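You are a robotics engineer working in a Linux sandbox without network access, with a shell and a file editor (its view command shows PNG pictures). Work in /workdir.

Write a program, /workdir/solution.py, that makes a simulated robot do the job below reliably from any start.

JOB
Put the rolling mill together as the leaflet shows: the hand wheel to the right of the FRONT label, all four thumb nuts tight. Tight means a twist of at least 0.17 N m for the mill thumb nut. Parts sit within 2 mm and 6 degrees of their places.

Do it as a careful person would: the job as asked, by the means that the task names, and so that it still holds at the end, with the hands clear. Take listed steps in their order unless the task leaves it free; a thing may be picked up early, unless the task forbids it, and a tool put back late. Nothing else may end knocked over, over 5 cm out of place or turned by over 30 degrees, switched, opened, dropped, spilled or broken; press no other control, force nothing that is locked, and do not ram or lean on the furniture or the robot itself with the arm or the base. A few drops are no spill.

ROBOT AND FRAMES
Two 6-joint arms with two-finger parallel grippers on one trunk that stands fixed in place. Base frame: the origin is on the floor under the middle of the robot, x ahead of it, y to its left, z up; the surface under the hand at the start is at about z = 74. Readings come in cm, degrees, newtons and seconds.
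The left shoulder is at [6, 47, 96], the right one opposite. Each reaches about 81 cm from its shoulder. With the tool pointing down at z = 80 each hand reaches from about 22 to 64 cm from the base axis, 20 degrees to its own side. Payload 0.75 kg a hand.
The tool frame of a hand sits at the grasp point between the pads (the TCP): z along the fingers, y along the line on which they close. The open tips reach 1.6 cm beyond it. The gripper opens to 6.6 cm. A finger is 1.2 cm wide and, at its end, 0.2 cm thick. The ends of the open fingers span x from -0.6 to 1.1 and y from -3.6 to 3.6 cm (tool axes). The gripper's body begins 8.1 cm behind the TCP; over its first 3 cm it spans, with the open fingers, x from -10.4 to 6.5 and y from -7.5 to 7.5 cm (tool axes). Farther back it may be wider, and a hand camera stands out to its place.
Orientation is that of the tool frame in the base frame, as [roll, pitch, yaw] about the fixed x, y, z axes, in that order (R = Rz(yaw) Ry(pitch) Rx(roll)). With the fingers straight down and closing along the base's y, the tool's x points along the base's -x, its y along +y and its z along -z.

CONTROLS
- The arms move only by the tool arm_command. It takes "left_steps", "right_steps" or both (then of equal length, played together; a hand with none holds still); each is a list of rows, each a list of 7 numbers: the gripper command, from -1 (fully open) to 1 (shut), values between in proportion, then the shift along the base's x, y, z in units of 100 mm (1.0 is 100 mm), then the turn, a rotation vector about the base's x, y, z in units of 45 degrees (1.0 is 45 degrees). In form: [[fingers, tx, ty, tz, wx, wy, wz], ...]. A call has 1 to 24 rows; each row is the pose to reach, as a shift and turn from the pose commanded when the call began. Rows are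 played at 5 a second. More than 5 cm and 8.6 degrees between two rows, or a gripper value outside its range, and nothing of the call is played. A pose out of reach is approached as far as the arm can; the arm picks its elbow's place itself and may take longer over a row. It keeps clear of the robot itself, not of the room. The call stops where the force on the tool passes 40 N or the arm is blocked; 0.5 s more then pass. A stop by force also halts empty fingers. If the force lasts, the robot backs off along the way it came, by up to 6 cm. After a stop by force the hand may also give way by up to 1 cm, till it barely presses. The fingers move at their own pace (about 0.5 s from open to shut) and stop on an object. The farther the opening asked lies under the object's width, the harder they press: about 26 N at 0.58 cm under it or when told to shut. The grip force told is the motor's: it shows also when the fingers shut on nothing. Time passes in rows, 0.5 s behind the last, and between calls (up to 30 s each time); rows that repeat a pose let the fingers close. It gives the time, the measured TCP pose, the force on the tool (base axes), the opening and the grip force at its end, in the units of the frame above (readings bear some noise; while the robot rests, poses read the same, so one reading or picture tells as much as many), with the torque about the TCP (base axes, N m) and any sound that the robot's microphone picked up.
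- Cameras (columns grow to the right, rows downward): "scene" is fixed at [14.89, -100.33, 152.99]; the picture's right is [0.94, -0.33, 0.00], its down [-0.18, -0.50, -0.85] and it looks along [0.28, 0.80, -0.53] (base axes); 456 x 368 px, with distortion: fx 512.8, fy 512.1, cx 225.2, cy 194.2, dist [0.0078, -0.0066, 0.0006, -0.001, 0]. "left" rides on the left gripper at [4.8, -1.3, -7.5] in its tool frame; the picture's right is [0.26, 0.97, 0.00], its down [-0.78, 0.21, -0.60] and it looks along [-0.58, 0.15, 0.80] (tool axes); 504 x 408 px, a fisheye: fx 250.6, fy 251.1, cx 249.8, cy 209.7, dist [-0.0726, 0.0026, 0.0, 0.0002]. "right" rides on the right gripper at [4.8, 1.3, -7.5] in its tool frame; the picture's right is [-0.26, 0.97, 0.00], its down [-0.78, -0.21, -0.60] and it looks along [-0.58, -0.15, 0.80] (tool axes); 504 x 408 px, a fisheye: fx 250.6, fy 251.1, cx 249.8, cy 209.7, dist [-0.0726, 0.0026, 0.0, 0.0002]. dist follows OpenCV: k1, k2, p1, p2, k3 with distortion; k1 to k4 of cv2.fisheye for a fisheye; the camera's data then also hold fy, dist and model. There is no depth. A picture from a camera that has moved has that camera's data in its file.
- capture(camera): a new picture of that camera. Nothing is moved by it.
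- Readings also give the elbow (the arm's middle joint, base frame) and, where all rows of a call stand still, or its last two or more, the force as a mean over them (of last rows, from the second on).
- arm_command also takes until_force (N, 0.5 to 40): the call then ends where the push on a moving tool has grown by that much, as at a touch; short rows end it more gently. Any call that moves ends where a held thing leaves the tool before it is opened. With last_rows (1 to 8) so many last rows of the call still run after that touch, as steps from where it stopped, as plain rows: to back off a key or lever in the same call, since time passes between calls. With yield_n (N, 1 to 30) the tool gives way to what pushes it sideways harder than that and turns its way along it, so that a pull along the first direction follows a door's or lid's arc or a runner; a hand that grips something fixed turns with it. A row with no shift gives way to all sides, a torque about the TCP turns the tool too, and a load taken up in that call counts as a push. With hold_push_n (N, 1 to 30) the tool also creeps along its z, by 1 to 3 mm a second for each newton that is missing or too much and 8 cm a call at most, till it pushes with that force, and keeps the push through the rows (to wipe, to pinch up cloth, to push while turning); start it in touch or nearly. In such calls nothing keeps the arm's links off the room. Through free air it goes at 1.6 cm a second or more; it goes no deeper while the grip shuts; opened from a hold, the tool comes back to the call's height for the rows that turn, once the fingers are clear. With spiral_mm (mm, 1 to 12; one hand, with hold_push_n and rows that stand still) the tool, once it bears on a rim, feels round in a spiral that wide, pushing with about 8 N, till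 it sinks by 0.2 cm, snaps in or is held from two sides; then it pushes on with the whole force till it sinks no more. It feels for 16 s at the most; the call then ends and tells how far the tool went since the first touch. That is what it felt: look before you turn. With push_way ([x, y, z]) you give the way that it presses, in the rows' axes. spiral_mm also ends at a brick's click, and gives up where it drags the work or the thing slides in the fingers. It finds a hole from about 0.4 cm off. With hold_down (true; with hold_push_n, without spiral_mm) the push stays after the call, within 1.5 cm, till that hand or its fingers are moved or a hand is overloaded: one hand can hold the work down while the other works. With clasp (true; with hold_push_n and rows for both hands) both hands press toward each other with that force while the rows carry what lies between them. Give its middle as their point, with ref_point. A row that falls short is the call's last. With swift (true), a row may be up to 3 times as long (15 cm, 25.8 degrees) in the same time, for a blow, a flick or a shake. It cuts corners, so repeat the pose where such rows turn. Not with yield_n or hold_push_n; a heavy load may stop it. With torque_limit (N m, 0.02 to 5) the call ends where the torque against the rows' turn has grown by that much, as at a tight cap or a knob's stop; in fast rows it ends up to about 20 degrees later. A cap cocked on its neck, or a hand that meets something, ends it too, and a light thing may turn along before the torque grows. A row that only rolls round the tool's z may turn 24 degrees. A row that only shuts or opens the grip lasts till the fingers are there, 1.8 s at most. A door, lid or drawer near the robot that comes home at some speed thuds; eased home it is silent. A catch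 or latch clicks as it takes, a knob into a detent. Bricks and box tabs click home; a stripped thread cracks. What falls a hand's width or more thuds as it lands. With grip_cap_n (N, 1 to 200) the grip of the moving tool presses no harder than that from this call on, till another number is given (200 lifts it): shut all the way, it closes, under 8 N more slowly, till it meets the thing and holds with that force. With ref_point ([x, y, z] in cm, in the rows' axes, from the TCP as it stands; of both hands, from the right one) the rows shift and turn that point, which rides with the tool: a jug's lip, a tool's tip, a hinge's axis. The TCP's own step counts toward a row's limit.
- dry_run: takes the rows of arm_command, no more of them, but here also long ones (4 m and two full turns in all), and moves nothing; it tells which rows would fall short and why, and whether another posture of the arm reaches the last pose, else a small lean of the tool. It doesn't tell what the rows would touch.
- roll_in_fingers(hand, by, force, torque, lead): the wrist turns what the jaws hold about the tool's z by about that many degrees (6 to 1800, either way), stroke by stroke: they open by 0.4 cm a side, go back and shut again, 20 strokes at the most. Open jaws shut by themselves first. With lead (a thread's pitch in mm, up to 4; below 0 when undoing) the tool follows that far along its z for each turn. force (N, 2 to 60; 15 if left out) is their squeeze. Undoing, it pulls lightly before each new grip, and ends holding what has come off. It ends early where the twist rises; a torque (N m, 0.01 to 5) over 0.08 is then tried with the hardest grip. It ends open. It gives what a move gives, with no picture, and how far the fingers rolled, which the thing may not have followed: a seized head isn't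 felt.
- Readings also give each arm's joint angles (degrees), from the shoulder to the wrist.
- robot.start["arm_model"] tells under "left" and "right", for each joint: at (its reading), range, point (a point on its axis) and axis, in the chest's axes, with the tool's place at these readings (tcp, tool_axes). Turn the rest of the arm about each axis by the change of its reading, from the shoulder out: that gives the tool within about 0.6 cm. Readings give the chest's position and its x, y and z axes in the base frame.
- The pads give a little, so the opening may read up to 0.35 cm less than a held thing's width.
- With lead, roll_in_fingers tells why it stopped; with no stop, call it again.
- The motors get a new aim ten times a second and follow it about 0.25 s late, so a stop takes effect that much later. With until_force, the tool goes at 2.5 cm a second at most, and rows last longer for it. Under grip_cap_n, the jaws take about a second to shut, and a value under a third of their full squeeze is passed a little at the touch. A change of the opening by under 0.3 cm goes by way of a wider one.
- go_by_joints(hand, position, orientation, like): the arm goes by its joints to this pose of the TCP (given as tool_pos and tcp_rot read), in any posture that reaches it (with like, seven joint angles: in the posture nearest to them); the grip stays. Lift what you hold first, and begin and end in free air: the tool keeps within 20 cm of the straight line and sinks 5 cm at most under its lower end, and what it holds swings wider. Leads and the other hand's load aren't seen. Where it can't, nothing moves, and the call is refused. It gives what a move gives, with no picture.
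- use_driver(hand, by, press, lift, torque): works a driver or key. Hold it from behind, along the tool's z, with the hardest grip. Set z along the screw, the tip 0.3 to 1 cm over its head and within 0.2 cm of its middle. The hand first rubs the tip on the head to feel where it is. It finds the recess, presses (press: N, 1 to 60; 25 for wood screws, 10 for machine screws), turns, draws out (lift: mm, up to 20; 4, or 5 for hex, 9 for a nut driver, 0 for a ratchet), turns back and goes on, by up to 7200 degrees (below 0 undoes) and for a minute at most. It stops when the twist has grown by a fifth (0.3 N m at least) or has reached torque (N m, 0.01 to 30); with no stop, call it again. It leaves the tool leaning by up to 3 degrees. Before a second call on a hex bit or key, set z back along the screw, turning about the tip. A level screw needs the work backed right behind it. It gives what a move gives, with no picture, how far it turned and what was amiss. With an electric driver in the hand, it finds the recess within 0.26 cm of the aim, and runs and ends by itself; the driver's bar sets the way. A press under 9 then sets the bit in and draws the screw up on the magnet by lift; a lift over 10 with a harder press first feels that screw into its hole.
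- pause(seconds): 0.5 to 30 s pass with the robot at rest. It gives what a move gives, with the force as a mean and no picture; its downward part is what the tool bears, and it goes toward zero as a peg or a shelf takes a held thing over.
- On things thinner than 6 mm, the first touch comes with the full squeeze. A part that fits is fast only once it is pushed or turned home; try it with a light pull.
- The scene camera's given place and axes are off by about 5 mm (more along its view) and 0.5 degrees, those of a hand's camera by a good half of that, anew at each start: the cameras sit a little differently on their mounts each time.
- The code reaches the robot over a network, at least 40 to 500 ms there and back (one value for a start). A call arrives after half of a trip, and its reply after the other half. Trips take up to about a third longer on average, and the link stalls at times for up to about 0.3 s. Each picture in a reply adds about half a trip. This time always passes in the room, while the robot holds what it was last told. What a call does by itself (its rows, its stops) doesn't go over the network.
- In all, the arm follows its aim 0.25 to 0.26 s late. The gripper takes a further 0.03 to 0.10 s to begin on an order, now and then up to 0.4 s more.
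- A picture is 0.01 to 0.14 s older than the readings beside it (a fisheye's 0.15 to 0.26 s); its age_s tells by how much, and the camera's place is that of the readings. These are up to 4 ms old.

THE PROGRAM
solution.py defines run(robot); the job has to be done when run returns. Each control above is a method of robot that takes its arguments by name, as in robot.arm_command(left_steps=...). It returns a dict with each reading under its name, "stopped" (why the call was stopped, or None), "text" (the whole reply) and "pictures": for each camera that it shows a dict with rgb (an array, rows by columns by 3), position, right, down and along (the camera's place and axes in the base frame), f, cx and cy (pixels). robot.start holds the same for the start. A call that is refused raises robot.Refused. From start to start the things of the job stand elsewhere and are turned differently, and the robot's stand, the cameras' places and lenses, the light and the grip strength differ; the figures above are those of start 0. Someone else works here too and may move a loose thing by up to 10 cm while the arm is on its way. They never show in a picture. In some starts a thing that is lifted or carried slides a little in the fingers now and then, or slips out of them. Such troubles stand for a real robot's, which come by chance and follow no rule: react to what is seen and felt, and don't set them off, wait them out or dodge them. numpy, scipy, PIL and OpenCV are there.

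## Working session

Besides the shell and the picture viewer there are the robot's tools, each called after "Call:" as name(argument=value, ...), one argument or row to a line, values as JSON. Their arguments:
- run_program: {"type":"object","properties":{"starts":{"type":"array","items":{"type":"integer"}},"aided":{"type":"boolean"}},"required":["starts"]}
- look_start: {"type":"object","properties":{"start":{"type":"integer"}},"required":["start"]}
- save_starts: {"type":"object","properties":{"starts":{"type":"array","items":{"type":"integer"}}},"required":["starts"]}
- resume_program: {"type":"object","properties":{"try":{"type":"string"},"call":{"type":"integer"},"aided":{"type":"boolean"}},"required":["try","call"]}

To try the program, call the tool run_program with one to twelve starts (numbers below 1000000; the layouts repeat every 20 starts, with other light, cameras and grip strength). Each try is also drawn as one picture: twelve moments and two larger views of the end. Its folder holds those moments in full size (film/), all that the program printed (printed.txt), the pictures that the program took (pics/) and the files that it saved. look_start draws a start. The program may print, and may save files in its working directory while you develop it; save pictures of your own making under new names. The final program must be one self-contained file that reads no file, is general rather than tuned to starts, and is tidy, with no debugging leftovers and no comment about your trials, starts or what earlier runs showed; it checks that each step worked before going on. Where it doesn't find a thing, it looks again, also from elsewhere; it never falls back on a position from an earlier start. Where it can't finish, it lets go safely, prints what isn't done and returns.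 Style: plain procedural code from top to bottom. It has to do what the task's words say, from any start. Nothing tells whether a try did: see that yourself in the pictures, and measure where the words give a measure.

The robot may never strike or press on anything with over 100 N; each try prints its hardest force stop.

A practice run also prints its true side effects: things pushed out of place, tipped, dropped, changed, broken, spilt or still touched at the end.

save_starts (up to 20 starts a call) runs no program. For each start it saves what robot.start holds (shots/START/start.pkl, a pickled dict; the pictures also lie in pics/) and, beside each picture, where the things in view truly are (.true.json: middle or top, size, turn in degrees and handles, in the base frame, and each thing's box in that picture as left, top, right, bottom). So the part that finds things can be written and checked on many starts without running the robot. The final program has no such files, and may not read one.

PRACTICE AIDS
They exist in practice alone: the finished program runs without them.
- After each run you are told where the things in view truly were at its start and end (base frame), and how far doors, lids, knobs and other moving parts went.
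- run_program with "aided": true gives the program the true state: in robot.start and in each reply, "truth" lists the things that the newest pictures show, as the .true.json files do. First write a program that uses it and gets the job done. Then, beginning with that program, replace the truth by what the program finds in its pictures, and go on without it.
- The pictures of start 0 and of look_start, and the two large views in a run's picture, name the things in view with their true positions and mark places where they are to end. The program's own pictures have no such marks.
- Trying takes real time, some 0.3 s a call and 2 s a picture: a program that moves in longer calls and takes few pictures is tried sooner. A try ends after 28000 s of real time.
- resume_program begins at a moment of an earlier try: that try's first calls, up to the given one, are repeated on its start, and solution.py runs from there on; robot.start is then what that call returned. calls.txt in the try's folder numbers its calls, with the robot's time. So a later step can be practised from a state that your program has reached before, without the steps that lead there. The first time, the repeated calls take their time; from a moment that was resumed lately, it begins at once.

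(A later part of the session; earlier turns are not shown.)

```bash
cd /workdir/src; cat p3a_view.py p3_fit.py p4_eye.py p5_motion.py
```

```text
# ---------------------------------------------------------------- pictures
# A view is a picture with its slopes, and with the hand's joint angles at the time.

OPPONENT = np.float32([[0.3, 0.5, 0.2], [0.9, -0.9, 0], [0.4, 0.4, -0.8]])
BOARD_TINT = (0.15, 0.26)


def make_view(hand, picture, q, gap):
    eye = arms[hand]['eye']
    lens = {key: picture[key] for key in ('f', 'fy', 'cx', 'cy', 'dist', 'model')}
    if 'clear' not in arms[hand]:
        rows, columns = np.indices(picture['rgb'].shape[:2])
        clear = np.hypot(columns - lens['cx'], rows - lens['cy']) < 246
        clear &= rays(lens, np.dstack([columns, rows])) @ eye[2, :3] > 0.08
        arms[hand]['clear'] = np.pad(clear[3:-3, 3:-3], 3)
    soft = cv2.GaussianBlur(picture['rgb'].astype(np.float32), (0, 0), 0.7)
    channels = cv2.transform(soft, OPPONENT)
    gx, gy = (cv2.Sobel(channels, -1, dx, 1 - dx).round().astype(np.int16) for dx in (1, 0))
    return {'hand': hand, 'q': q, 'lens': lens, 'rgb': soft.astype(np.uint8), 'gx': gx, 'gy': gy, 'paints': {},
            'floor': 12 + 0.12 * channels[..., 0], 'clear': arms[hand]['clear'],
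            'fingers': faces_in(inv(eye), [faces_of(solid) for solid in finger_solids(gap, 0.08)])}


def tint_of(rgb):
    """Red over green and green over blue, as logarithms."""
    return -np.diff(np.log(rgb.astype(np.float32) + 8))


def paint_map(view, paint, glints=True):
    """How well each pixel suits a paint, from 0 to 255. With glints, the paint may also look white or dull."""
    if (paint, glints) not in view['paints']:
        a, b = np.moveaxis(tint_of(view['rgb']) - np.float32(arms[view['hand']]['tint']), 2, 0)
        blue = view['rgb'][..., 2].astype(np.float32)
        around = cv2.resize(cv2.medianBlur(view['rgb'][::4, ::4, 2].copy(), 31), blue.shape[::-1])
        white = np.minimum(blue - 215, blue - around - 30) / 250
        tests = {GREEN: (-0.21 - a, b - a - 0.02, b + 0.3),
                 BLUE: (-0.27 - a - b, -0.14 - b) if glints else (-0.52 - a - b, -0.3 - b, -0.15 - a),
                 BRONZE: (a - 0.2, b - 0.08, b - a + 0.3, 1.1 * a + 0.12 - b),
                 BRASS: (b - 0.21, b - 1.2 * a - 0.1),
                 RED: (a - 0.22, a - b - 0.27),
                 IRON: (-0.14 - b, b + 0.42, 0.17 - abs(a + 0.13), (225 - view['rgb'][..., 1].astype(np.float32)) / 250),
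                 STEEL: (0.2 - 0.3 * blue / (around + np.float32(1)), 0.18 - abs(a), 0.35 - abs(b))}
        suits = np.minimum.reduce(tests[paint])
        if glints and paint in (BRONZE, BRASS, IRON):
            suits = np.maximum(suits, white)
        view['paints'][paint, glints] = np.clip(128 + 1800 * suits, 0, 255).astype(np.uint8)
    return view['paints'][paint, glints]
DRAW=__import__('collections').deque(maxlen=1)  # dev


# ---------------------------------------------------------------- fitting shapes to pictures

def finger_solids(gap, margin=0.0):
    """The two fingers as convex solids in the tool frame."""
    blade = [(0.87, 0, 1.5), (-0.12, 0, 1.5), (0.87, 0.21, 1.5), (-0.12, 0.21, 1.5), (-2.72, 0.73, -5.7),
             (-2.72, 2.65, -5.7), (1.95, 0.55, -3.9), (1.95, 2.55, -3.9), (-2.05, 2.55, -3.9), (2.0, 0.73, -5.7),
             (2.0, 2.65, -5.7)]
    heel = [(x, y, z) for x, z in ((1.8, -3.8), (2.65, -4.6), (2.8, -5.2), (2.6, -5.8), (2.0, -8.1), (-2.2, -8.1))
            for y in (0.15 - 0.1 * z, 2.67)]
    parts = [p + margin * np.sign(p - p.mean(0)) * [1, 0.5, 1] for p in (np.array(blade), np.array(heel))]
    return [(p + [0, gap / 2, 0]) * [1, s, 1] for p in parts for s in (1, -1)]


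def faces_in(T, faces):
    return [f @ inv(T) for f in faces]


def hidden(points, faces):
    """Which points (camera axes) have one of the convex solids between them and the camera."""
    planes = np.vstack(faces).astype(np.float32)
    first = np.cumsum([0] + [len(f) for f in faces[:-1]])
    rate = planes[:, :3] @ points.T.astype(np.float32)
    cross = -planes[:, 3:] / np.where(rate == 0, 1e-9, rate)
    enter = np.maximum.reduceat(np.where(rate < 0, cross, 0), first)
    leave = np.minimum.reduceat(np.where(rate >= 0, cross, 1), first)
    return (np.minimum(leave, 1) - np.maximum(enter, 0) > 0.002).any(0)


def cross_rows(a, b):
    return a[:, [1, 2, 0]] * b[:, [2, 0, 1]] - a[:, [2, 0, 1]] * b[:, [1, 2, 0]]


def visible_edges(view, form, T, screens):
    """Edge samples of a shape at T (camera axes) that the view shows, with their pixels and outward normals."""
    e = form['edges']
    sight = unit(e[:, :3] - inv(T)[:3, 3])
    first, second = np.sum(e[:, 6:9] * sight, 1), np.sum(e[:, 9:12] * sight, 1)
    between = unit(e[:, 6:9] + e[:, 9:12])
    across = cross_rows(e[:, 3:6], sight)
    keep = (np.minimum(first, second) <= 0) & (length(across) > 0.2)
    across = unit(across) * np.where(np.sum(across * between, 1) < 0, -1, 1)[:, None]
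    crease = np.maximum(first, second) < -0.05
    out = np.where(crease[:, None], between, across)
    points = e[:, :3] + e[:, 12:13] * out
    seen = apply(T, points)
    pixels = project(view['lens'], seen)
    column, row = np.clip(pixels.round().astype(int), 0, np.array(view['clear'].shape[::-1]) - 1).T
    keep = np.flatnonzero(keep & view['clear'][row, column])
    own = faces_in(T, form['faces'])
    keep = keep[~hidden(apply(T, points[keep] + (0.03 + 0.5 * np.minimum(e[keep, 12:13], 0.1)) * out[keep]), own + screens)]
    along = project(view['lens'], seen[keep] + 0.01 * e[keep, 3:6] @ T[:3, :3].T) - pixels[keep]
    normals = unit(along[:, ::-1] * [1, -1])
    beside = seen[keep] + 0.012 * length(seen[keep])[:, None] * across[keep] @ T[:3, :3].T
    normals *= np.sign(np.sum(normals * (project(view['lens'], beside) - pixels[keep]), 1, keepdims=True))
    return {'points': points[keep], 'pixels': pixels[keep], 'normals': normals, 'paint': e[keep, 13].astype(int),
            'crease': crease[keep], 'rim': ~crease[keep] & ~hidden(4 * beside, own),
            'weight': np.minimum(1, 10 * length(along)), 'index': keep, 'out': out[keep]}


def read_pixels(image, pixels):
    return cv2.remap(image, pixels.astype(np.float32), None, cv2.INTER_LINEAR, borderMode=cv2.BORDER_REPLICATE)


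def edge_candidates(view, edges, reach):
    """For each edge sample: offsets along its normal where the picture has an edge, and how well each suits."""
    offsets = np.arange(-reach - 2, reach + 3.0)
    normals = edges['normals'][:, None]
    line = edges['pixels'][:, None] + offsets[:, None] * normals
    gx, gy = read_pixels(view['gx'], line), read_pixels(view['gy'], line)
    across = length(gx * normals[..., :1] + gy * normals[..., 1:])
    along = length(gy * normals[..., :1] - gx * normals[..., 1:])[:, 2:-2]
    before, here, after = across[:, 1:-3], across[:, 2:-2], across[:, 3:-1]
    where = offsets[2:-2] + np.clip(0.5 * (after - before) / np.maximum(2 * here - before - after, 1e-6), -0.5, 0.5)
    floor = read_pixels(view['floor'], line[:, 2:-2])
    strength = (here >= before) * (here > after) * here ** 2 / (here ** 2 + floor ** 2 + 2 * along ** 2)
    for paint in np.unique(edges['paint']):
        if paint < STEEL:
            rows = edges['paint'] == paint
            share = read_pixels(paint_map(view, paint), line[rows]) / 255
            inside, outside = np.maximum(share[:, :-4], share[:, 1:-3]), share[:, 4:]
            suits = np.where(edges['rim'][rows, None], inside * (1 - 0.8 * outside), np.maximum(inside, outside))
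            strength[rows] *= 0.15 + 0.85 * suits
    return where, strength


def edge_rates(lens, T, points, normals):
    """Pixels of the points, and how far a step of the shape in its own axes moves each along its normal."""
    seen = apply(T, points)
    pixels = project(lens, seen)
    shift = np.sum((project(lens, seen[:, None] + 1e-3 * T[:3, :3].T) - pixels[:, None]) * normals[:, None], 2) * 1e3
    return pixels, np.c_[shift, cross_rows(points, shift)]


def fit(view, form, guess, slack, screens=(), reaches=(6, 3, 2), start=None):
    """Fits a shape's edges to a view. guess is its pose in camera axes, slack the covariance of that guess.

    Returns the pose, the share of its edges that the picture bears out, their number and the covariance."""
    T, prior = guess if start is None else start, np.linalg.inv(slack)
    result = {'pose': T, 'score': 0.0, 'count': 0.0, 'slack': slack}
    for reach in reaches:
        edges = visible_edges(view, form, T, view['fingers'] + list(screens))
        if len(edges['points']) < 8:
            return result
        where, strength = edge_candidates(view, edges, reach + 1)
        for spread in np.array([0.6, 0.45, 0.35]) * reach:
            pixels, J = edge_rates(view['lens'], T, edges['points'], edges['normals'])
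            miss = where - np.sum((pixels - edges['pixels']) * edges['normals'], 1)[:, None]
            pull = strength * np.exp(-0.5 * (miss / spread) ** 2)
            weight = edges['weight'] * pull.max(1) / max(spread, 0.7) ** 2
            miss = np.sum(pull ** 2 * miss, 1) / (np.sum(pull ** 2, 1) + 1e-12)
            H = J.T @ (J * weight[:, None]) + prior
            T = stepped(T, np.linalg.solve(H, J.T @ (weight * miss) - prior @ step_of(inv(guess) @ T)))
        count = edges['weight'].sum()
        result = {'pose': T, 'score': edges['weight'] @ pull.max(1) / (count + 3), 'count': count,
                  'slack': np.linalg.inv(H), 'edges': edges, 'miss': miss + np.sum((pixels - edges['pixels']) * edges['normals'], 1), 'pull': pull.max(1)}
    return result


def edge_maps(view):
    """How much of an edge the picture has at each pixel, for eight directions."""
    if 'maps' not in view:
        gx, gy = view['gx'].astype(np.float32), view['gy'].astype(np.float32)
        xx, xy, yy = (cv2.transform(product, np.ones((1, 3))) for product in (gx * gx, gx * gy, gy * gy))
        angles = np.arange(8, dtype=np.float32) * np.pi / 8
        slopes = [abs(c * c * xx + 2 * c * s * xy + s * s * yy) for c, s in zip(np.cos(angles), np.sin(angles))]
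        view['maps'] = [(255 * s / (s + 4 * view['floor'] ** 2 + 3 * slopes[k - 4])).astype(np.uint8)
                        for k, s in enumerate(slopes)]
    return view['maps']


def match(view, form, T, radius, screens=()):
    """Slides a shape's outline over the picture by up to radius. Returns the best match and the pose there."""
    edges = visible_edges(view, form, T, view['fingers'] + list(screens))
    if len(edges['points']) < 8:
        return 0.0, T
    reach = int(min(view['lens']['f'] * radius / length(T[:3, 3]), 50)) + 1

    def patch(image, middle):
        return cv2.getRectSubPix(image, (2 * reach + 1,) * 2, middle, patchType=cv2.CV_32F) / 255

    total, stride = 0, len(edges['points']) // 150 + 1
    for pixel, normal, paint, rim, weight in zip(*(edges[k][::stride] for k in ('pixels', 'normals', 'paint', 'rim', 'weight'))):
        strength = patch(edge_maps(view)[round(heading(normal) * 8 / np.pi) % 8], pixel)
        if paint < STEEL:
            inside, outside = (patch(paint_map(view, paint), pixel + s * normal) for s in (-1.5, 2))
            strength *= 0.15 + 0.85 * (inside * (1 - 0.8 * outside) if rim else np.maximum(inside, outside))
        total += float(weight * stride) * strength
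    _, best, _, where = cv2.minMaxLoc(total)
    sight = rays(view['lens'], project(view['lens'], T[:3, 3]) + where - reach)
    return best / (edges['weight'].sum() + 3), pose(sight * length(T[:3, 3]), T[:3, :3])


def slack_of(shift, angle):
    return np.diag(np.r_[np.broadcast_to(shift, 3), np.broadcast_to(angle, 3) * DEG] ** 2)




def finger_outline(gap):
    """Points on the edges of both fingers that the hand camera sees against the room, and their directions."""
    points, ways = [], []
    for side in (1, -1):
        for a, b, along in (((0.866, 0, 1.478), (-0.114, 0, 1.478), np.linspace(0.25, 0.75, 4)),
                            ((-0.114, 0, 1.478), (-2.725, 0.729, -5.7), np.linspace(0.05, 0.95, 24)),
                            ((1.9, 2.466, -3.7), (0.866, 0.206, 1.478), np.linspace(0.25, 0.92, 14))):
            way = np.subtract(b, a)
            points.append((a + np.outer(along, way) + gap / 2 * Y) * [1, side, 1])
            ways.append(np.tile(unit(way) * [side, 1, side], (len(along), 1)))
    return np.vstack(points), np.vstack(ways)


def calibrate_eye(hand, shots):
    """The pose of a hand camera in the tool frame, from (picture, gap) pairs that show the fingers."""
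    mount = pose((4.8, 1.27 * SIDE[hand], -7.48), turn(Z * (90 + 14.85 * SIDE[hand]) * DEG) @ turn(X * -36.65 * DEG))
    points, ways = np.array([finger_outline(gap) for _, gap in shots]).swapaxes(0, 1)

    def drawn(step):
        T = inv(stepped(mount, step))
        pixels = project(shots[0][0], apply(T, points))
        return pixels, unit(project(shots[0][0], apply(T, points + 0.01 * ways)) - pixels)[..., ::-1] * [-1, 1]

    def profiles(images, step, offsets):
        pixels, normals = drawn(step)
        lines = pixels[:, :, None] + np.array(offsets)[:, None] * normals[:, :, None]
        return np.array([read_pixels(image, line) for image, line in zip(images, lines)])

    step = np.zeros(6)
    for blur in (10, 5, 2):
        masks = [cv2.GaussianBlur(np.clip((p['rgb'].max(2) - 60.0) / 50, 0, 1), (0, 0), blur) for p, _ in shots]
        step[:3] = minimize(lambda s: np.diff(profiles(masks, np.r_[s, 0, 0, 0], (blur, -blur))).mean(), step[:3],
                            method='Nelder-Mead',
                            options={'initial_simplex': step[:3] + 0.03 * blur * np.eye(4, 3), 'xatol': 0.01}).x
    greys = [cv2.GaussianBlur(p['rgb'].mean(2), (0, 0), 0.7) for p, _ in shots]
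    for reach in (8, 5, 3, 2):
        offsets = np.arange(-reach - 1, reach + 1.1, 0.25)
        grey = profiles(greys, step, offsets)
        rise = grey[..., 4:] - grey[..., :-4]
        near = abs(np.arange(rise.shape[2]) - rise.argmax(2)[..., None]) < 6
        weight = np.maximum(rise - 0.6 * rise.max(2, keepdims=True), 0) * near + 1e-9
        pixels, normals = drawn(step)
        found = pixels + (weight @ offsets[2:-2] / weight.sum(2))[..., None] * normals
        sharp = rise.max(2) > 20
        step = least_squares(lambda s: np.r_[np.sum((drawn(s)[0] - found) * normals, 2)[sharp], s[3:] / (0.7 * DEG)],
                             step, loss='cauchy', f_scale=0.6).x
    return stepped(mount, step)


# ---------------------------------------------------------------- moving the arms
# Joint angles are those of the motors. Poses are true ones, with each arm's own errors taken out.
# A joint comes to rest off its aim by a lag, which depends on the way it last went and is learnt on the go.

TIPS = np.array([0.37, 0.0, 1.4])
OPEN = 6.6
FIRST_LAGS = np.array([[0.3, 1.6, 1.1, 0.1, 0.1, 0.3], [-0.3, 0.2, 0.1, -0.1, 0.0, -0.3]]) * DEG
STIFFNESS = np.array([5000, 20000, 22000, 6000, 3700, 1000])
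state = {}
arms = {}
parts = []


class Trouble(Exception):
    """A step did not work."""


def read_pose(hand):
    reading = state['reading']
    return pose(reading[hand + '_tool_pos'], Rotation.from_euler('xyz', reading[hand + '_tcp_rot'], True).as_matrix())


def joints(hand):
    return joints_for(hand, read_pose(hand))


def tool_at(hand, q):
    return pose(arms[hand]['error'][6:]) @ forward(hand, q + arms[hand]['error'][:6])


def joints_at(hand, T):
    return joints_for(hand, pose(-arms[hand]['error'][6:]) @ T) - arms[hand]['error'][:6]


def tool(hand):
    return tool_at(hand, joints(hand))


def gap_of(hand):
    return state['reading'][hand + '_finger_gap']


def nearer_hand(point):
    return min(SIDE, key=lambda hand: length(point - SHOULDER[hand]))


def within_limits(q, spare=0.0):
    return np.all((q > JOINT_LOW + spare * DEG) & (q < JOINT_HIGH - spare * DEG), -1)


def hanging(hand, position, lean=0.0, spin=0.0):
    """A tool pose that points down, leaning away from the shoulder and spun about itself by so many degrees."""
    outward = turn(Z * heading(position - SHOULDER[hand]))
    return pose(position, outward @ turn(Y * (180 - lean) * DEG) @ turn(Z * spin * DEG))


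def play(hand, aims, **options):
    """Sends joint aims, one a row. Tells whether all were played."""
    arm = arms[hand]
    for first in range(0, len(aims), 24):
        start, batch = forward(hand, arm['aim']), np.clip(aims[first:first + 24], AIM_LOW, AIM_HIGH)
        rows = [[1 - 2 * arm['gap'] / OPEN, *(T - start)[:3, 3] / 10, *turn_of(T[:3, :3] @ start[:3, :3].T) / (45 * DEG)]
                for T in (forward(hand, q) for q in batch)]
        state['reading'] = state['robot'].arm_command(**{hand + '_steps': np.array(rows).tolist()}, **options)
        arm['aim'] = batch[-1]
        if state['reading']['stopped'] or 'out of reach' in state['reading']['text']:
            lose_aim(hand)
        if arm['load'] and gap_of(hand) < 0.55 * arm['load']['width']:
            lose(arm['load'], 'slipped from the fingers')
        if state['reading']['stopped']:
            return False
    return True


def aim_for(hand, q, way=0):
    """The aim at which the joints, each going its way, come to rest at q while the hand exerts its force."""
    back, ahead = arms[hand]['lags']
    return q - 0.5 * (back * (1 - way) + ahead * (1 + way)) + arms[hand]['force'] @ rates_of(hand, q, TIPS)[:3] / STIFFNESS


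def lose_aim(hand):
    """Notes that the robot has changed the commanded pose by itself."""
    arms[hand].update(aim=joints(hand), sure=False)


def regain_aim(hand):
    """In free air, commands a known pose again."""
    arm = arms[hand]
    if not arm['sure']:
        aim = np.clip(aim_for(hand, joints(hand)), AIM_LOW, AIM_HIGH)
        T = forward(hand, aim)
        try:
            state['reading'] = state['robot'].go_by_joints(
                hand=hand, position=T[:3, 3].tolist(), like=np.insert(aim / DEG, 2, 0).tolist(),
                orientation=Rotation.from_matrix(T[:3, :3]).as_euler('xyz', True).tolist())
        except state['robot'].Refused:
            return
        arm.update(aim=aim, sure=not state['reading']['stopped'])


def rows_between(hand, a, b, pace):
    """Joint aims from a to b that move the tool by at most pace a row, and slowly if the elbow is nearly straight."""
    count, pace = 1, min(pace, max(1.2, (min(a[2], b[2]) / DEG - 15) / 12))
    while True:
        aims = np.linspace(a, b, count + 1)
        poses = [forward(hand, q) for q in aims]
        steps = np.array([step_of(inv(S) @ T) for S, T in zip(poses, poses[1:])])
        excess = max(length(steps[:, :3]).max() / pace, length(steps[:, 3:]).max() / (8.2 * DEG))
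        if excess <= 1:
            return list(aims[1:])
        count = int(count * excess) + 1


def follow(hand, path, pace=4.0, free=True):
    """Moves through joint angles, aiming past each joint's lag. In free air the lags are learnt."""
    arm = arms[hand]
    if free:
        regain_aim(hand)
    last, aims = joints(hand), [arm['aim']]
    for q in path:
        way = np.sign(q - last) * (abs(q - last) > 0.02 * DEG)
        aims += rows_between(hand, aims[-1], np.clip(aim_for(hand, q, way), AIM_LOW, AIM_HIGH), pace)
        last = q
    if len(aims) > 4:
        aims = list(uniform_filter1d(np.array([aims[0], *aims, aims[-1]]), 3, axis=0, mode='nearest'))
    while abs(aims[-1] - aims[-2])[:5].max() > 1.0 * DEG:
        aims.insert(-1, 0.4 * aims[-2] + 0.6 * aims[-1])
    done = play(hand, aims[1:])
    if free and not done:
        raise Trouble('the arm was stopped on its way')
    if free and arm['sure']:
        surprise = np.clip(joints(hand) - last, -0.6 * DEG, 0.6 * DEG)
        lags = arm['lags'] + surprise * (0.45 * abs(way) + 0.15 * np.array([-way, way]))
        width = FIRST_LAGS[0] - FIRST_LAGS[1]
        middle = np.clip(lags.mean(0), FIRST_LAGS[1] - 1.5 * DEG, FIRST_LAGS[0] + 1.5 * DEG)
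        arm['lags'] = middle + np.outer([0.5, -0.5], np.clip(lags[0] - lags[1], 0.5 * width, 1.6 * width))
    return done


def line_of(hand, start, end, spacing=2.0):
    """Joint angles along the straight way between two tool poses."""
    step = step_of(inv(start) @ end)
    count = int(max(length(step[:3]) / spacing, length(step[3:]) / (8 * DEG))) + 1
    return [joints_at(hand, stepped(start, step * k / count)) for k in range(1, count + 1)]


def slide(hand, T, pace=2.5, free=True):
    return follow(hand, line_of(hand, tool(hand), T), pace, free)


def rates_of(hand, q, point):
    """How each joint shifts a point on the tool and turns the tool."""
    elbow, wrist, axes, T = links(hand, q + arms[hand]['error'][:6])
    levers = apply(T, point) - np.array([SHOULDER[hand], SHOULDER[hand], elbow, wrist, wrist, wrist])
    return np.c_[cross_rows(axes, levers), axes].T


def miss_of(hand, q, T, point):
    """The shift of a point on the tool and the turn that are missing to the pose T, and how the joints make them."""
    S = tool_at(hand, q)
    return np.r_[apply(T, point) - apply(S, point), turn_of(T[:3, :3] @ S[:3, :3].T)], rates_of(hand, q, point)


def trimmed(hand, q, T, point, moving=()):
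    """Joint angles nearest to the pose T by the wrist and the given other joints, and what is still missing."""
    miss, rates = miss_of(hand, q, T, point)
    rates = rates * np.isin(np.arange(6), (*moving, 3, 4, 5))
    weights = 1 / np.array([0.02, 0.02, 0.15, DEG, DEG, 0.3 * DEG])
    step = np.linalg.lstsq(np.vstack([rates * weights[:, None], np.eye(6) / (15 * DEG)]),
                           np.r_[miss * weights, np.zeros(6)], rcond=None)[0]
    return q + step, miss - rates @ step


def settle(hand, T, point, across, height, tries=5):
    """Brings a point that rides with the tool to its place at T. The wrist sticks least and does what it can."""
    allowed = np.array([across, across, height, 1.3 * DEG, 1.3 * DEG, 0.8 * DEG])
    for _ in range(tries):
        if np.all(abs(miss_of(hand, joints(hand), T, point)[0]) < allowed):
            return
        for moving in ((), (0,), (1,), (0, 1), (0, 1, 2)):
            q, rest = trimmed(hand, joints(hand), T, point, moving)
            if np.all(abs(rest) < 0.85 * allowed):
                break
        follow(hand, [q])


def set_gap(hand, gap, **options):
    arms[hand]['gap'] = gap
    return play(hand, [arms[hand]['aim']] * 2, **options)
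```

```bash
cd /workdir/src; cat p6_room.py p7_sight.py p8_find.py
```

```text
# ---------------------------------------------------------------- keeping clear of things

FINGER = [faces_of(solid).astype(np.float32) for solid in finger_solids(0)[::2]]
HOUSINGS = [box((-2.6, 2.6), (-7.5, 7.5), (-11, -7.6)), box((-3.6, 3.6), (-4, 4), (-22, -8.1)),
            box((-10.4, 0), (-3.2, 3.2), (-14.5, -9.3)), box((2, 6.8), (-3, 3), (-9.5, -7.7))]
HAND_CORNERS = np.vstack([blade[:4] for blade in finger_solids(3.5)[:2]] + HOUSINGS)


def nearest(points, faces):
    """Roughly the least distance from points to convex solids, negative inside."""
    planes = np.vstack(faces).astype(np.float32)
    first = np.cumsum([0] + [len(f) for f in faces[:-1]])
    return np.maximum.reduceat(planes[:, :3] @ points.T.astype(np.float32) + planes[:, 3:], first).min(initial=9.0)


def obstacles(without=None):
    """Points on everything that stands on the bench."""
    standing = [part for part in parts if part is not without and not part['hand']]
    return np.vstack([np.zeros((0, 3))] + [apply(part['pose'], SHAPES[part['kind']]['cloud']) for part in standing])


def inside_board(points):
    """How far points lie inside the edge of the board, seen from above."""
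    flat = apply(inv(state['home']), points)[..., :2]
    return np.minimum(flat - BOARD_SPAN[:, 0], BOARD_SPAN[:, 1] - flat).min(-1)


def floor_under(points):
    """The height of the robot's stand, the board or the table."""
    return np.where(points[..., 0] < STAND_FRONT, STAND, np.where(inside_board(points) > -0.4, BOARD, TABLE))


def headroom(tools):
    """How far the hand is above what is under it, for a tool pose or an array of them."""
    corners = HAND_CORNERS @ tools[..., :3, :3].swapaxes(-1, -2) + tools[..., None, :3, 3]
    return (corners[..., 2] - floor_under(corners)).min(-1)


def clearance(tools, gaps, points):
    """Room between points and the fingers, body and camera of the hand, for a tool pose or an array of them."""
    tools, gaps = np.reshape(tools, (-1, 4, 4)).astype(np.float32), np.reshape(gaps, (-1, 1))
    away, room = length(points - tools[:, :3, 3].mean(0)), np.full(len(tools), 3.0)
    far, local = (tools[:, :3, :3].swapaxes(1, 2) @ (np.float32(chosen).T - tools[:, :3, 3:])
                  for chosen in (points[(away > 5) & (away < 24)][::2], points[away < 10]))
    for corners in np.float32(HOUSINGS):
        outside = abs(far - corners.mean(0)[:, None]) - np.ptp(corners, axis=0)[:, None] / 2
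        room = np.minimum(room, outside.max(1).min(1, initial=3.0))
    local[:, 1] = abs(local[:, 1]) - gaps / 2
    near = np.nonzero((abs(local[:, 0]) < 5) & (abs(local[:, 1] - 1.3) < 3.6) & (abs(local[:, 2] + 3) < 7))
    distances = np.full(local[:, 0].shape, 3.0, np.float32)
    distances[near] = np.minimum(*((f[:, :3] @ local[near[0], :, near[1]].T + f[:, 3:]).max(0) for f in FINGER))
    return np.minimum(room, distances.min(1, initial=3.0))


def travel(hand, T):
    """Goes up, across as low as is clear, and down to the tool pose T."""
    start, points, load = tool(hand), obstacles(), arms[hand]['load']

    def clear(q):
        S = tool_at(hand, q)
        if load and nearest(apply(inv(S @ load['held']), points), SHAPES[load['kind']]['faces']) < 2.0:
            return False
        return clearance(S, OPEN, points)[0] > 2.0 and S[2, 3] > BOARD + 5

    for level in range(81, 103, 3):
        a, b = (raised(S, max(0, level - S[2, 3])) for S in (start, T))
        across = rows_between(hand, joints_at(hand, a), joints_at(hand, b), 2.5)
        if all(clear(q) for q in across[:-1]):
            break
    up, down = (line_of(hand, S, E, 3.5) if abs(S - E).max() > 0.1 else [] for S, E in ((start, a), (b, T)))
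    follow(hand, up + across[-1:] + down)


def park(hand):
    T = hanging(hand, SHOULDER[hand] + [25, 3 * SIDE[hand], 3])
    if length((tool(hand) - T)[:3, 3]) > 4:
        travel(hand, T)


# ---------------------------------------------------------------- seeing where things are

def look(hand):
    view = make_view(hand, state['robot'].capture(camera=hand)['pictures'][hand], joints(hand), gap_of(hand))
    arms[hand]['lens'] = view['lens']
    view['n'] = BASE[0] + len(LOG)  # dev
    return view


def camera_of(view):
    return tool_at(view['hand'], view['q']) @ arms[view['hand']]['eye']


def screens_in(view, things):
    back = inv(camera_of(view))
    return [f for thing in things for f in faces_in(back @ thing['pose'], SHAPES[thing['kind']]['faces'])]


def neighbours(point, without=None):
    """The things that may stand in the way of a view of a point."""
    return [part for part in parts if part is not without and part['kind'] != 'board'
            and length(part['pose'][:2, 3] - point[:2]) < (9 if part['seat'] is None else 25)]


def locate(view, kind, guess, slack, radius=0.0, others=()):
    """Fits a part that lies within radius of a guessed pose, perhaps behind other things."""
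    camera, form, screens = camera_of(view), SHAPES[kind], screens_in(view, others)
    seen = inv(camera) @ guess
    starts = [seen] + [match(view, form, seen, radius, screens)[1]] if radius else [seen]
    reaches = (12, 7, 4, 3, 2) if radius > 1 and length(form['corners']).max() > 5 else (6, 4, 3, 2)
    result = max((fit(view, form, seen, slack, screens, reaches, start) for start in starts), key=lambda r: r['score'])
    DRAW.append(({'rgb': view['rgb'], 'lens': view['lens'], 'n': view.get('n')}, result))  # dev
    return {**result, 'pose': camera @ result['pose']}


def calibrate_arms(sightings, mill):
    """Finds the arms' errors and the pose of the frame, which stands level on the board, from views of it."""
    spread = np.tile(np.r_[np.array([0.7, 0.5, 0.5, 3, 2, 2]) * DEG, 0.5, 0.5, 0.5], 2)
    for _ in range(4):
        rows = [np.eye(18, 21) / spread[:, None]]
        wanted = [-np.r_[arms['left']['error'], arms['right']['error']] / spread]
        for hand, q, seen, slack in sightings:
            miss, rates = miss_of(hand, q, mill @ inv(seen), seen[:3, 3])
            J = np.zeros((6, 21))
            J[:, np.arange(9) + 9 * (hand == 'right')], J[:, 18:] = np.c_[rates, np.eye(6, 3)], -np.eye(6)[:, [0, 1, 5]]
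            W = np.linalg.inv(np.linalg.cholesky(slack + slack_of(0.06, 0.12))) @ np.kron(np.eye(2), mill[:3, :3].T)
            W = W / (1 + np.sum((W @ miss) ** 2) / 12) ** 0.25
            rows.append(W @ J)
            wanted.append(W @ miss)
        step = np.linalg.lstsq(np.vstack(rows), np.concatenate(wanted), rcond=None)[0]
        arms['left']['error'], arms['right']['error'] = arms['left']['error'] + step[:9], arms['right']['error'] + step[9:18]
        mill = pose(mill[:3, 3] + [*step[18:20], 0], turn(Z * step[20]) @ mill[:3, :3])
    state['residual'] = np.std(np.concatenate(wanted))  # dev
    return mill


# ---------------------------------------------------------------- finding the parts

COUNTS = {'wheel': 1, 'yoke': 1, 'handle': 1, 'gear': 2, 'cap': 2, 'bronze': 2, 'nut': 4, 'double': 2, 'roller': 1}
# For each kind: its telltale paint, the height over the table and the spread at which that shows, and where on it.
SIGNS = {'frame': (GREEN, 2.0, 4.0, 0), 'wheel': (RED, 4.0, 1.0, -7), 'roller': (STEEL, 4.0, 2.0, 0),
         'yoke': (GREEN, 2.0, 3.5, 0), 'handle': (RED, 4.0, 1.8, 0), 'gear': (IRON, 1.5, 1.5, 0),
         'cap': (BLUE, 2.0, 1.0, 0), 'bronze': (BRONZE, 1.4, 1.0, 0), 'double': (BRASS, 2.0, 1.0, 0),
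         'nut': (BRASS, 1.6, 0.8, 0)}
# The turn about its upright axis, in degrees, after which a part looks the same again.
PERIODS = {'frame': 180, 'wheel': 360, 'roller': 180, 'yoke': 180, 'handle': 180, 'gear': 22.5, 'cap': 180,
           'bronze': 180, 'double': 180, 'nut': 15}
BLOCKS = ('bronze', 'double', 'cap')
ROLLERS = ('wheel', 'roller')
FALLEN = [turn(w * DEG) for w in (90 * X, 90 * Y, 180 * X)]
BENCH = np.stack(np.meshgrid(np.arange(20, 80, 0.4), np.arange(-50, 66, 0.4), indexing='ij'), -1)


def shown(view, points, others=()):
    """Pixels of points in a view, and how well it shows them: not at all if hidden, the better the nearer."""
    seen = apply(inv(camera_of(view)), points)
    pixels = project(view['lens'], seen)
    column, row = np.clip(pixels.round().astype(int), 0, np.array(view['clear'].shape[::-1]) - 1).T
    worth = view['clear'][row, column] * (length(seen) < 48) * np.minimum(22 / length(seen), 1.5) ** 3
    worth[worth > 0] *= ~hidden(seen[worth > 0], view['fingers'] + screens_in(view, others))
    return pixels, worth


def spots_of(views, kind, others):
    """Places on the bench where the views agree on a part's paint, the likeliest first."""
    paint, height, spread, _ = SIGNS[kind]
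    points = np.insert(BENCH, 2, TABLE + height, 2)
    votes, total = 0, 0.15
    for view in views:
        if 'worth' not in view:
            coarse = np.insert(BENCH[1::3, 1::3], 2, TABLE + 2, 2)
            worth = shown(view, coarse.reshape(-1, 3), others[:1])[1].reshape(coarse.shape[:2])
            view['worth'] = cv2.resize(worth, BENCH.shape[1::-1])
        pixels = project(view['lens'], apply(inv(camera_of(view)), points))
        votes, total = votes + view['worth'] * read_pixels(paint_map(view, paint, False), pixels), total + view['worth']
    votes = votes / total / 255
    for other in others:
        corners = (apply(other['pose'], 1.1 * SHAPES[other['kind']]['corners'])[:, :2] - BENCH[0, 0]) / 0.4
        cv2.fillConvexPoly(votes, cv2.convexHull(corners[:, ::-1].round().astype(np.int32)), 0)
    votes = cv2.GaussianBlur(votes, (0, 0), spread / 0.4)
    reach = np.minimum(*(length(BENCH - SHOULDER[hand][:2]) for hand in SIDE))
    peaks = (votes == cv2.dilate(votes, np.ones((11, 11)))) & (votes > 0.04) & (reach < 77)
    return points[peaks][np.argsort(-votes[peaks])]


def resting(kind):
    """How a part rests on level ground: the hand wheel props up its end of the roller."""
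    return turn(-7.9 * DEG * X * (kind == 'wheel'))


def stances(kind, fallen=False):
    """The ways in which a part may lie, as rotations."""
    step = 7.5 if kind == 'gear' else 15
    leans = [np.eye(3)] + [turn(20 * DEG * w) for w in (X, -X, Y, -Y) if kind in BLOCKS] + [resting(kind)] * (kind == 'wheel')
    if not fallen:
        return [turn(Z * yaw * DEG) @ R for R in leans for yaw in np.arange(0, PERIODS[kind], step)]
    return [turn(Z * yaw * DEG) @ R for R in FALLEN[:2 if kind == 'double' else 3]
            for yaw in np.arange(0, PERIODS[kind] if kind == 'double' or R[2, 2] < -0.5 else 360, 15)]


def refine_over(views, kind, T, slack, others):
    """Fits a part to several views in turn. Returns its pose and how well they bear it out."""
    scores = []
    for view in views + views:
        camera = camera_of(view)
        result = fit(view, SHAPES[kind], inv(camera) @ T, slack, screens_in(view, others),
                     (5, 3, 2) if len(scores) < len(views) else (2,))
        T, slack = camera @ result['pose'], result['slack'] + slack_of(0.1, 0.5)
        scores.append(result['score'])
    return np.mean(scores[len(views):]), T


def recognise(views, kind, spot, rotations, others):
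    """The best pose of a part at a spot, out of the given rotations, and its score."""
    around = spot + 1.5 * SIGNS[kind][2] * np.array([X, -X, Y, -Y, 0 * Z])
    worth = [np.prod(shown(view, around, others)[1] + 0.02) for view in views]
    views = [views[k] for k in np.argsort(worth)[::-1][:3] if worth[k] >= 1e-4 * max(worth)]
    camera, screens, tries = camera_of(views[0]), screens_in(views[0], others), []
    radius = 3.5 if kind == 'roller' else 0.5 + 0.6 * SIGNS[kind][2]
    cradled = length(apply(state['home'], CRADLES + SIGNS[kind][3] * Y) - spot).min() < 3 if kind in ROLLERS else False
    for R in rotations:
        height = SIGNS[kind][1] if cradled else 0.6 - (SHAPES[kind]['corners'] @ R[2]).min()
        guess = pose((*spot[:2], TABLE + height), R) @ pose(-SIGNS[kind][3] * Y)
        score, seen = match(views[0], SHAPES[kind], inv(camera) @ guess, radius, screens)
        ray = camera[:3, :3] @ seen[:3, 3]
        tries.append((score, pose(camera[:3, 3] + ray * (guess[2, 3] - camera[2, 3]) / ray[2], R)))
    tries = sorted(tries, key=lambda t: -t[0])[:2 + len(tries) // 20]
    return max((refine_over(views, kind, T, slack_of(0.6, 10), others) for _, T in tries), key=lambda t: t[0])


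def grounded(kind, T):
    """The pose of a part that seems to be just over or under the ground, moved onto it."""
    points = apply(T, SHAPES[kind]['cloud'])
    gap = (points[:, 2] - np.where(inside_board(points) > 0.3, BOARD, TABLE)).min()
    return raised(T, -gap) if abs(gap) < 0.6 and kind not in ROLLERS else T


def overlap(a, b):
    """Whether two parts would take up the same room."""
    return any(nearest(apply(inv(p['pose']) @ q['pose'], SHAPES[q['kind']]['cloud']), SHAPES[p['kind']]['faces']) < -0.3
               for p, q in ((a, b), (b, a)))


def new_part(kind, T, seat=None):
    return {'kind': kind, 'pose': T, 'seat': seat, 'hand': None}


def forget(part):
    parts[:] = [other for other in parts if other is not part]


def identify(views, kind, spot):
    """The score and pose of a part at a spot, upright or fallen over."""
    others = neighbours(spot)
    score, T = recognise(views, kind, spot, stances(kind), others)
    if kind in BLOCKS and score < 0.55 or kind in ('nut', 'gear') and score < 0.3 and state['dropped']:
        fallen_score, fallen = recognise(views, kind, spot, stances(kind, True), others)
        if fallen_score > score + 0.04:
            return fallen_score - 0.04, fallen
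    return score, T


def look_at(point, radius, views=()):
    """Takes a view of all within a radius of a point, from another side than the given views."""
    points, others, choices = obstacles(), neighbours(point), []
    around = point + radius * np.array([X, -X, Y, -Y, 0 * Z]) + Z
    hand = nearer_hand(point)
    fingers = faces_in(inv(arms[hand]['eye']), map(faces_of, finger_solids(OPEN)))
    inward = unit((SHOULDER[hand] - point) * [1, 1, 0])
    for back, rise, lean, spin in itertools.product((-3, 2, 7, 14), (4, 8, 13), (0, 20, 35), range(-120, 121, 40)):
        T = hanging(hand, point + back * inward + (radius + rise) * Z, lean, spin)
        view = {**arms[hand], 'hand': hand, 'q': joints_at(hand, T), 'fingers': fingers}
        if within_limits(view['q']) and min(headroom(T), clearance(T, OPEN, points)[0]) > 2.0:
            apart = min([length((camera_of(view) - camera_of(other))[:3, 3]) for other in views] + [8])
            worth = shown(view, around, others)[1] * unit(apply(inv(camera_of(view)), around))[:, 2] ** 3
            choices.append((np.prod(worth + 0.01) ** 0.2 * (1 + apart) ** 2, T))
    if not choices:
        raise Trouble('there is no place to look from')
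    park(OTHER[hand])
    arms[hand]['gap'] = OPEN
    travel(hand, max(choices, key=lambda choice: choice[0])[1])
    return look(hand)


def missing(kind):
    return COUNTS[kind] - sum(part['kind'] == kind for part in parts)


def find_parts(views, closer):
    """Adds the missing parts that the views show. With closer, doubtful spots get a closer look."""
    for kind in filter(missing, COUNTS):
        known = [part for part in parts if part['kind'] != 'board']
        spots = [*apply(state['home'], CRADLES[:1])] * (kind == 'roller')
        spots += [spot for spot in spots_of(views, kind, known) if inside_board(spot) > -22]
        for spot in spots[:missing(kind) + (1 if closer else 4)]:
            if not missing(kind):
                break
            close = [look_at(spot, 3)] if closer else []
            score, T = identify(close + [look_at(spot, 3, close)] if closer else views, kind, spot)
            note('  find', kind, closer, round(score, 2), brief(T))  # dev
            part = new_part(kind, grounded(kind, T))
            if score > (0.28 if closer else 0.33) and not any(overlap(part, other) for other in neighbours(spot)):
                parts.append(part)


def spot_frame(views):
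    """The pose of the frame, but for a half turn."""
    tries = [recognise([view], 'frame', spot, stances('frame'), ()) for spot in spots_of(views, 'frame', [])[:2]
             for view in sorted(views, key=lambda v: -np.count_nonzero(shown(v, SHAPES['frame']['cloud'] + spot)[1]))[:3]]
    score, T = max(tries, key=lambda t: t[0], default=(0, None))
    note('spot frame', round(score, 2))  # dev
    if score < 0.25:
        raise Trouble('the frame was not found')
    return pose((*T[:2, 3], BOARD), turn(Z * heading(T[:, 0])))


def facing(T, way):
    """A pose or its half turn, whichever has its x nearer to a direction."""
    return T if T[:3, 0] @ way > 0 else T @ spun(np.pi * Z)


def find_frame(views):
    """Finds the frame, and with its help the errors of the arms."""
    mill, sightings = spot_frame(views), []
    for view in sorted(views, key=lambda v: -shown(v, apply(mill, SHAPES['frame']['cloud']))[1].sum()):
        found = locate(view, 'frame', mill, slack_of(1.5, 4), 2.4)
        if found['score'] > 0.35 and found['count'] > 40:
            seen = inv(tool_at(view['hand'], view['q'])) @ found['pose']
            sightings.append((view['hand'], view['q'], seen, found['slack']))
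            mill = calibrate_arms(sightings, mill)
    note('frame', len(sightings), round(state['residual'], 2), brief(mill))  # dev
    if any(sum(sighting[0] == hand for sighting in sightings) < 3 for hand in SIDE):
        raise Trouble('the frame was not seen well enough')
    return mill


def colours_at(views, points, others):
    """The colours that the views show at points."""
    pairs = [shown(view, points, others) for view in views]
    return np.vstack([read_pixels(view['rgb'], pixels[None])[0][worth > 0] for view, (pixels, worth) in zip(views, pairs)])


def label_side(mill):
    """The frame's pose with the FRONT label, which is lighter than the paint beside it, at its front."""
    mill = facing(mill, X)
    hand = nearer_hand(mill[:3, 3])
    park(OTHER[hand])
    travel(hand, mill @ pose((-15, 0, 16), turn(160 * DEG * Y)))
    view = look(hand)
    label, beside = (colours_at([view], apply(mill, [(-6.3, s * y, 0.6) for y in np.linspace(*ys, 10) for s in (1, -1)]), ())
                     for ys in ((0.2, 2.6), (3.7, 6.5)))
    note('label', len(label), len(beside), label[:, 0].mean() / beside[:, 0].mean())  # dev
    bare = min(len(label), len(beside)) > 5 and label[:, 0].mean() < 1.15 * beside[:, 0].mean()
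    return mill @ spun(np.pi * Z) if bare else mill


# Tool position, lean and spin of the left hand for the views of the bench. The right hand mirrors them.
ROUND = (((36, 43, 96), -5, 0), ((51, 42, 96), 0, 50), ((59, 27, 97), 15, 70), ((46, 27, 95), -8, 20),
         ((49, 13, 96), 12, -30), ((52, 9, 95), 25, 120), ((40, 8, 95), 0, 0), ((32, 14, 95), -10, -40),
         ((33, 28, 95), -12, 30))


def look_round(extra_spin=0):
    views = []
    for hand, side in SIDE.items():
        park(OTHER[hand])
        arms[hand]['gap'] = OPEN
        for position, lean, spin in ROUND:
            travel(hand, hanging(hand, np.array(position) * [1, -side, 1], lean, -side * (spin + extra_spin)))
            views.append(look(hand))
    return views


def survey():
    """Calibrates cameras and arms, and finds the frame and the loose parts."""
    parts.clear()
    for hand in SIDE:
        park(hand)
        shots = []
        for gap in (1.3, 3.3, OPEN):
            set_gap(hand, gap)
            shots.append((state['robot'].capture(camera=hand)['pictures'][hand], gap_of(hand)))
        arms[hand].update(eye=calibrate_eye(hand, shots), error=np.zeros(9))
    views = look_round(-15 * state['troubles'] % 45)
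    state['home'] = label_side(find_frame(views))
    parts.extend([new_part('frame', state['home'], pose()), new_part('board', state['home'])])
    move_mill(state['home'])
    bare = apply(state['home'], [(x, y, 0) for x in np.arange(-17, 12, 1.5) for y in (-14, -12, -10, 10, 12)])
    for hand in SIDE:
        colours = colours_at([view for view in views if view['hand'] == hand], bare, parts[:1])
        unclipped = colours[:, 0] <= max(240, np.percentile(colours[:, 0], 15))
        arms[hand]['tint'] = np.median(tint_of(colours[unclipped]), 0)
    for view in views:
        view['paints'].clear()
        del view['worth']
    find_parts(views, False)
    find_parts(views, True)


def find_below(views, kind, tops):
    """Adds a part if the views show it about at one of some poses or straight below that."""
    others = neighbours(tops[0][:3, 3])
    camera, screens = camera_of(views[0]), screens_in(views[0], others)
    tries = [match(views[0], SHAPES[kind], inv(camera) @ raised(T, -drop), 1.0, screens)
             for T in tops for drop in np.arange(0, T[2, 3] - TABLE, 0.5)]
    score, T = max((refine_over(views, kind, camera @ seen, slack_of(0.3, 6), others)
                    for _, seen in sorted(tries, key=lambda t: -t[0])[:5]), key=lambda t: t[0])
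    note('below', kind, round(score, 2), brief(T))  # dev
    if score > 0.36 and not any(overlap(new_part(kind, T), other) for other in others
                                if other['kind'] not in ('frame', 'yoke', 'gear') or other['kind'] == kind):
        parts.append(new_part(kind, T))


def search(kind, seat):
    """Looks for a part that is not where it was: first around that place, then all over the bench."""
    if kind in state['last seen']:
        T = state['last seen'][kind]
        on_mill = length((T - state['work'])[:2, 3]) < 8
        point, radius = np.r_[T[:2, 3], BOARD + 11 * on_mill], 2 + SIGNS[kind][2] + state['troubles'] % 3
        views = [look_at(point, radius)]
        views.append(look_at(point, radius + 4, views))
        find_below(views, kind, [T] + [state['work'] @ raised(seat, 3)] * int(on_mill))
        find_parts(views, False)
    if missing(kind):
        views = look_round(-20)
        find_parts(views, False)
        find_parts(views, True)
    if missing(kind):
        raise Trouble(f'a {kind} was not found')
```

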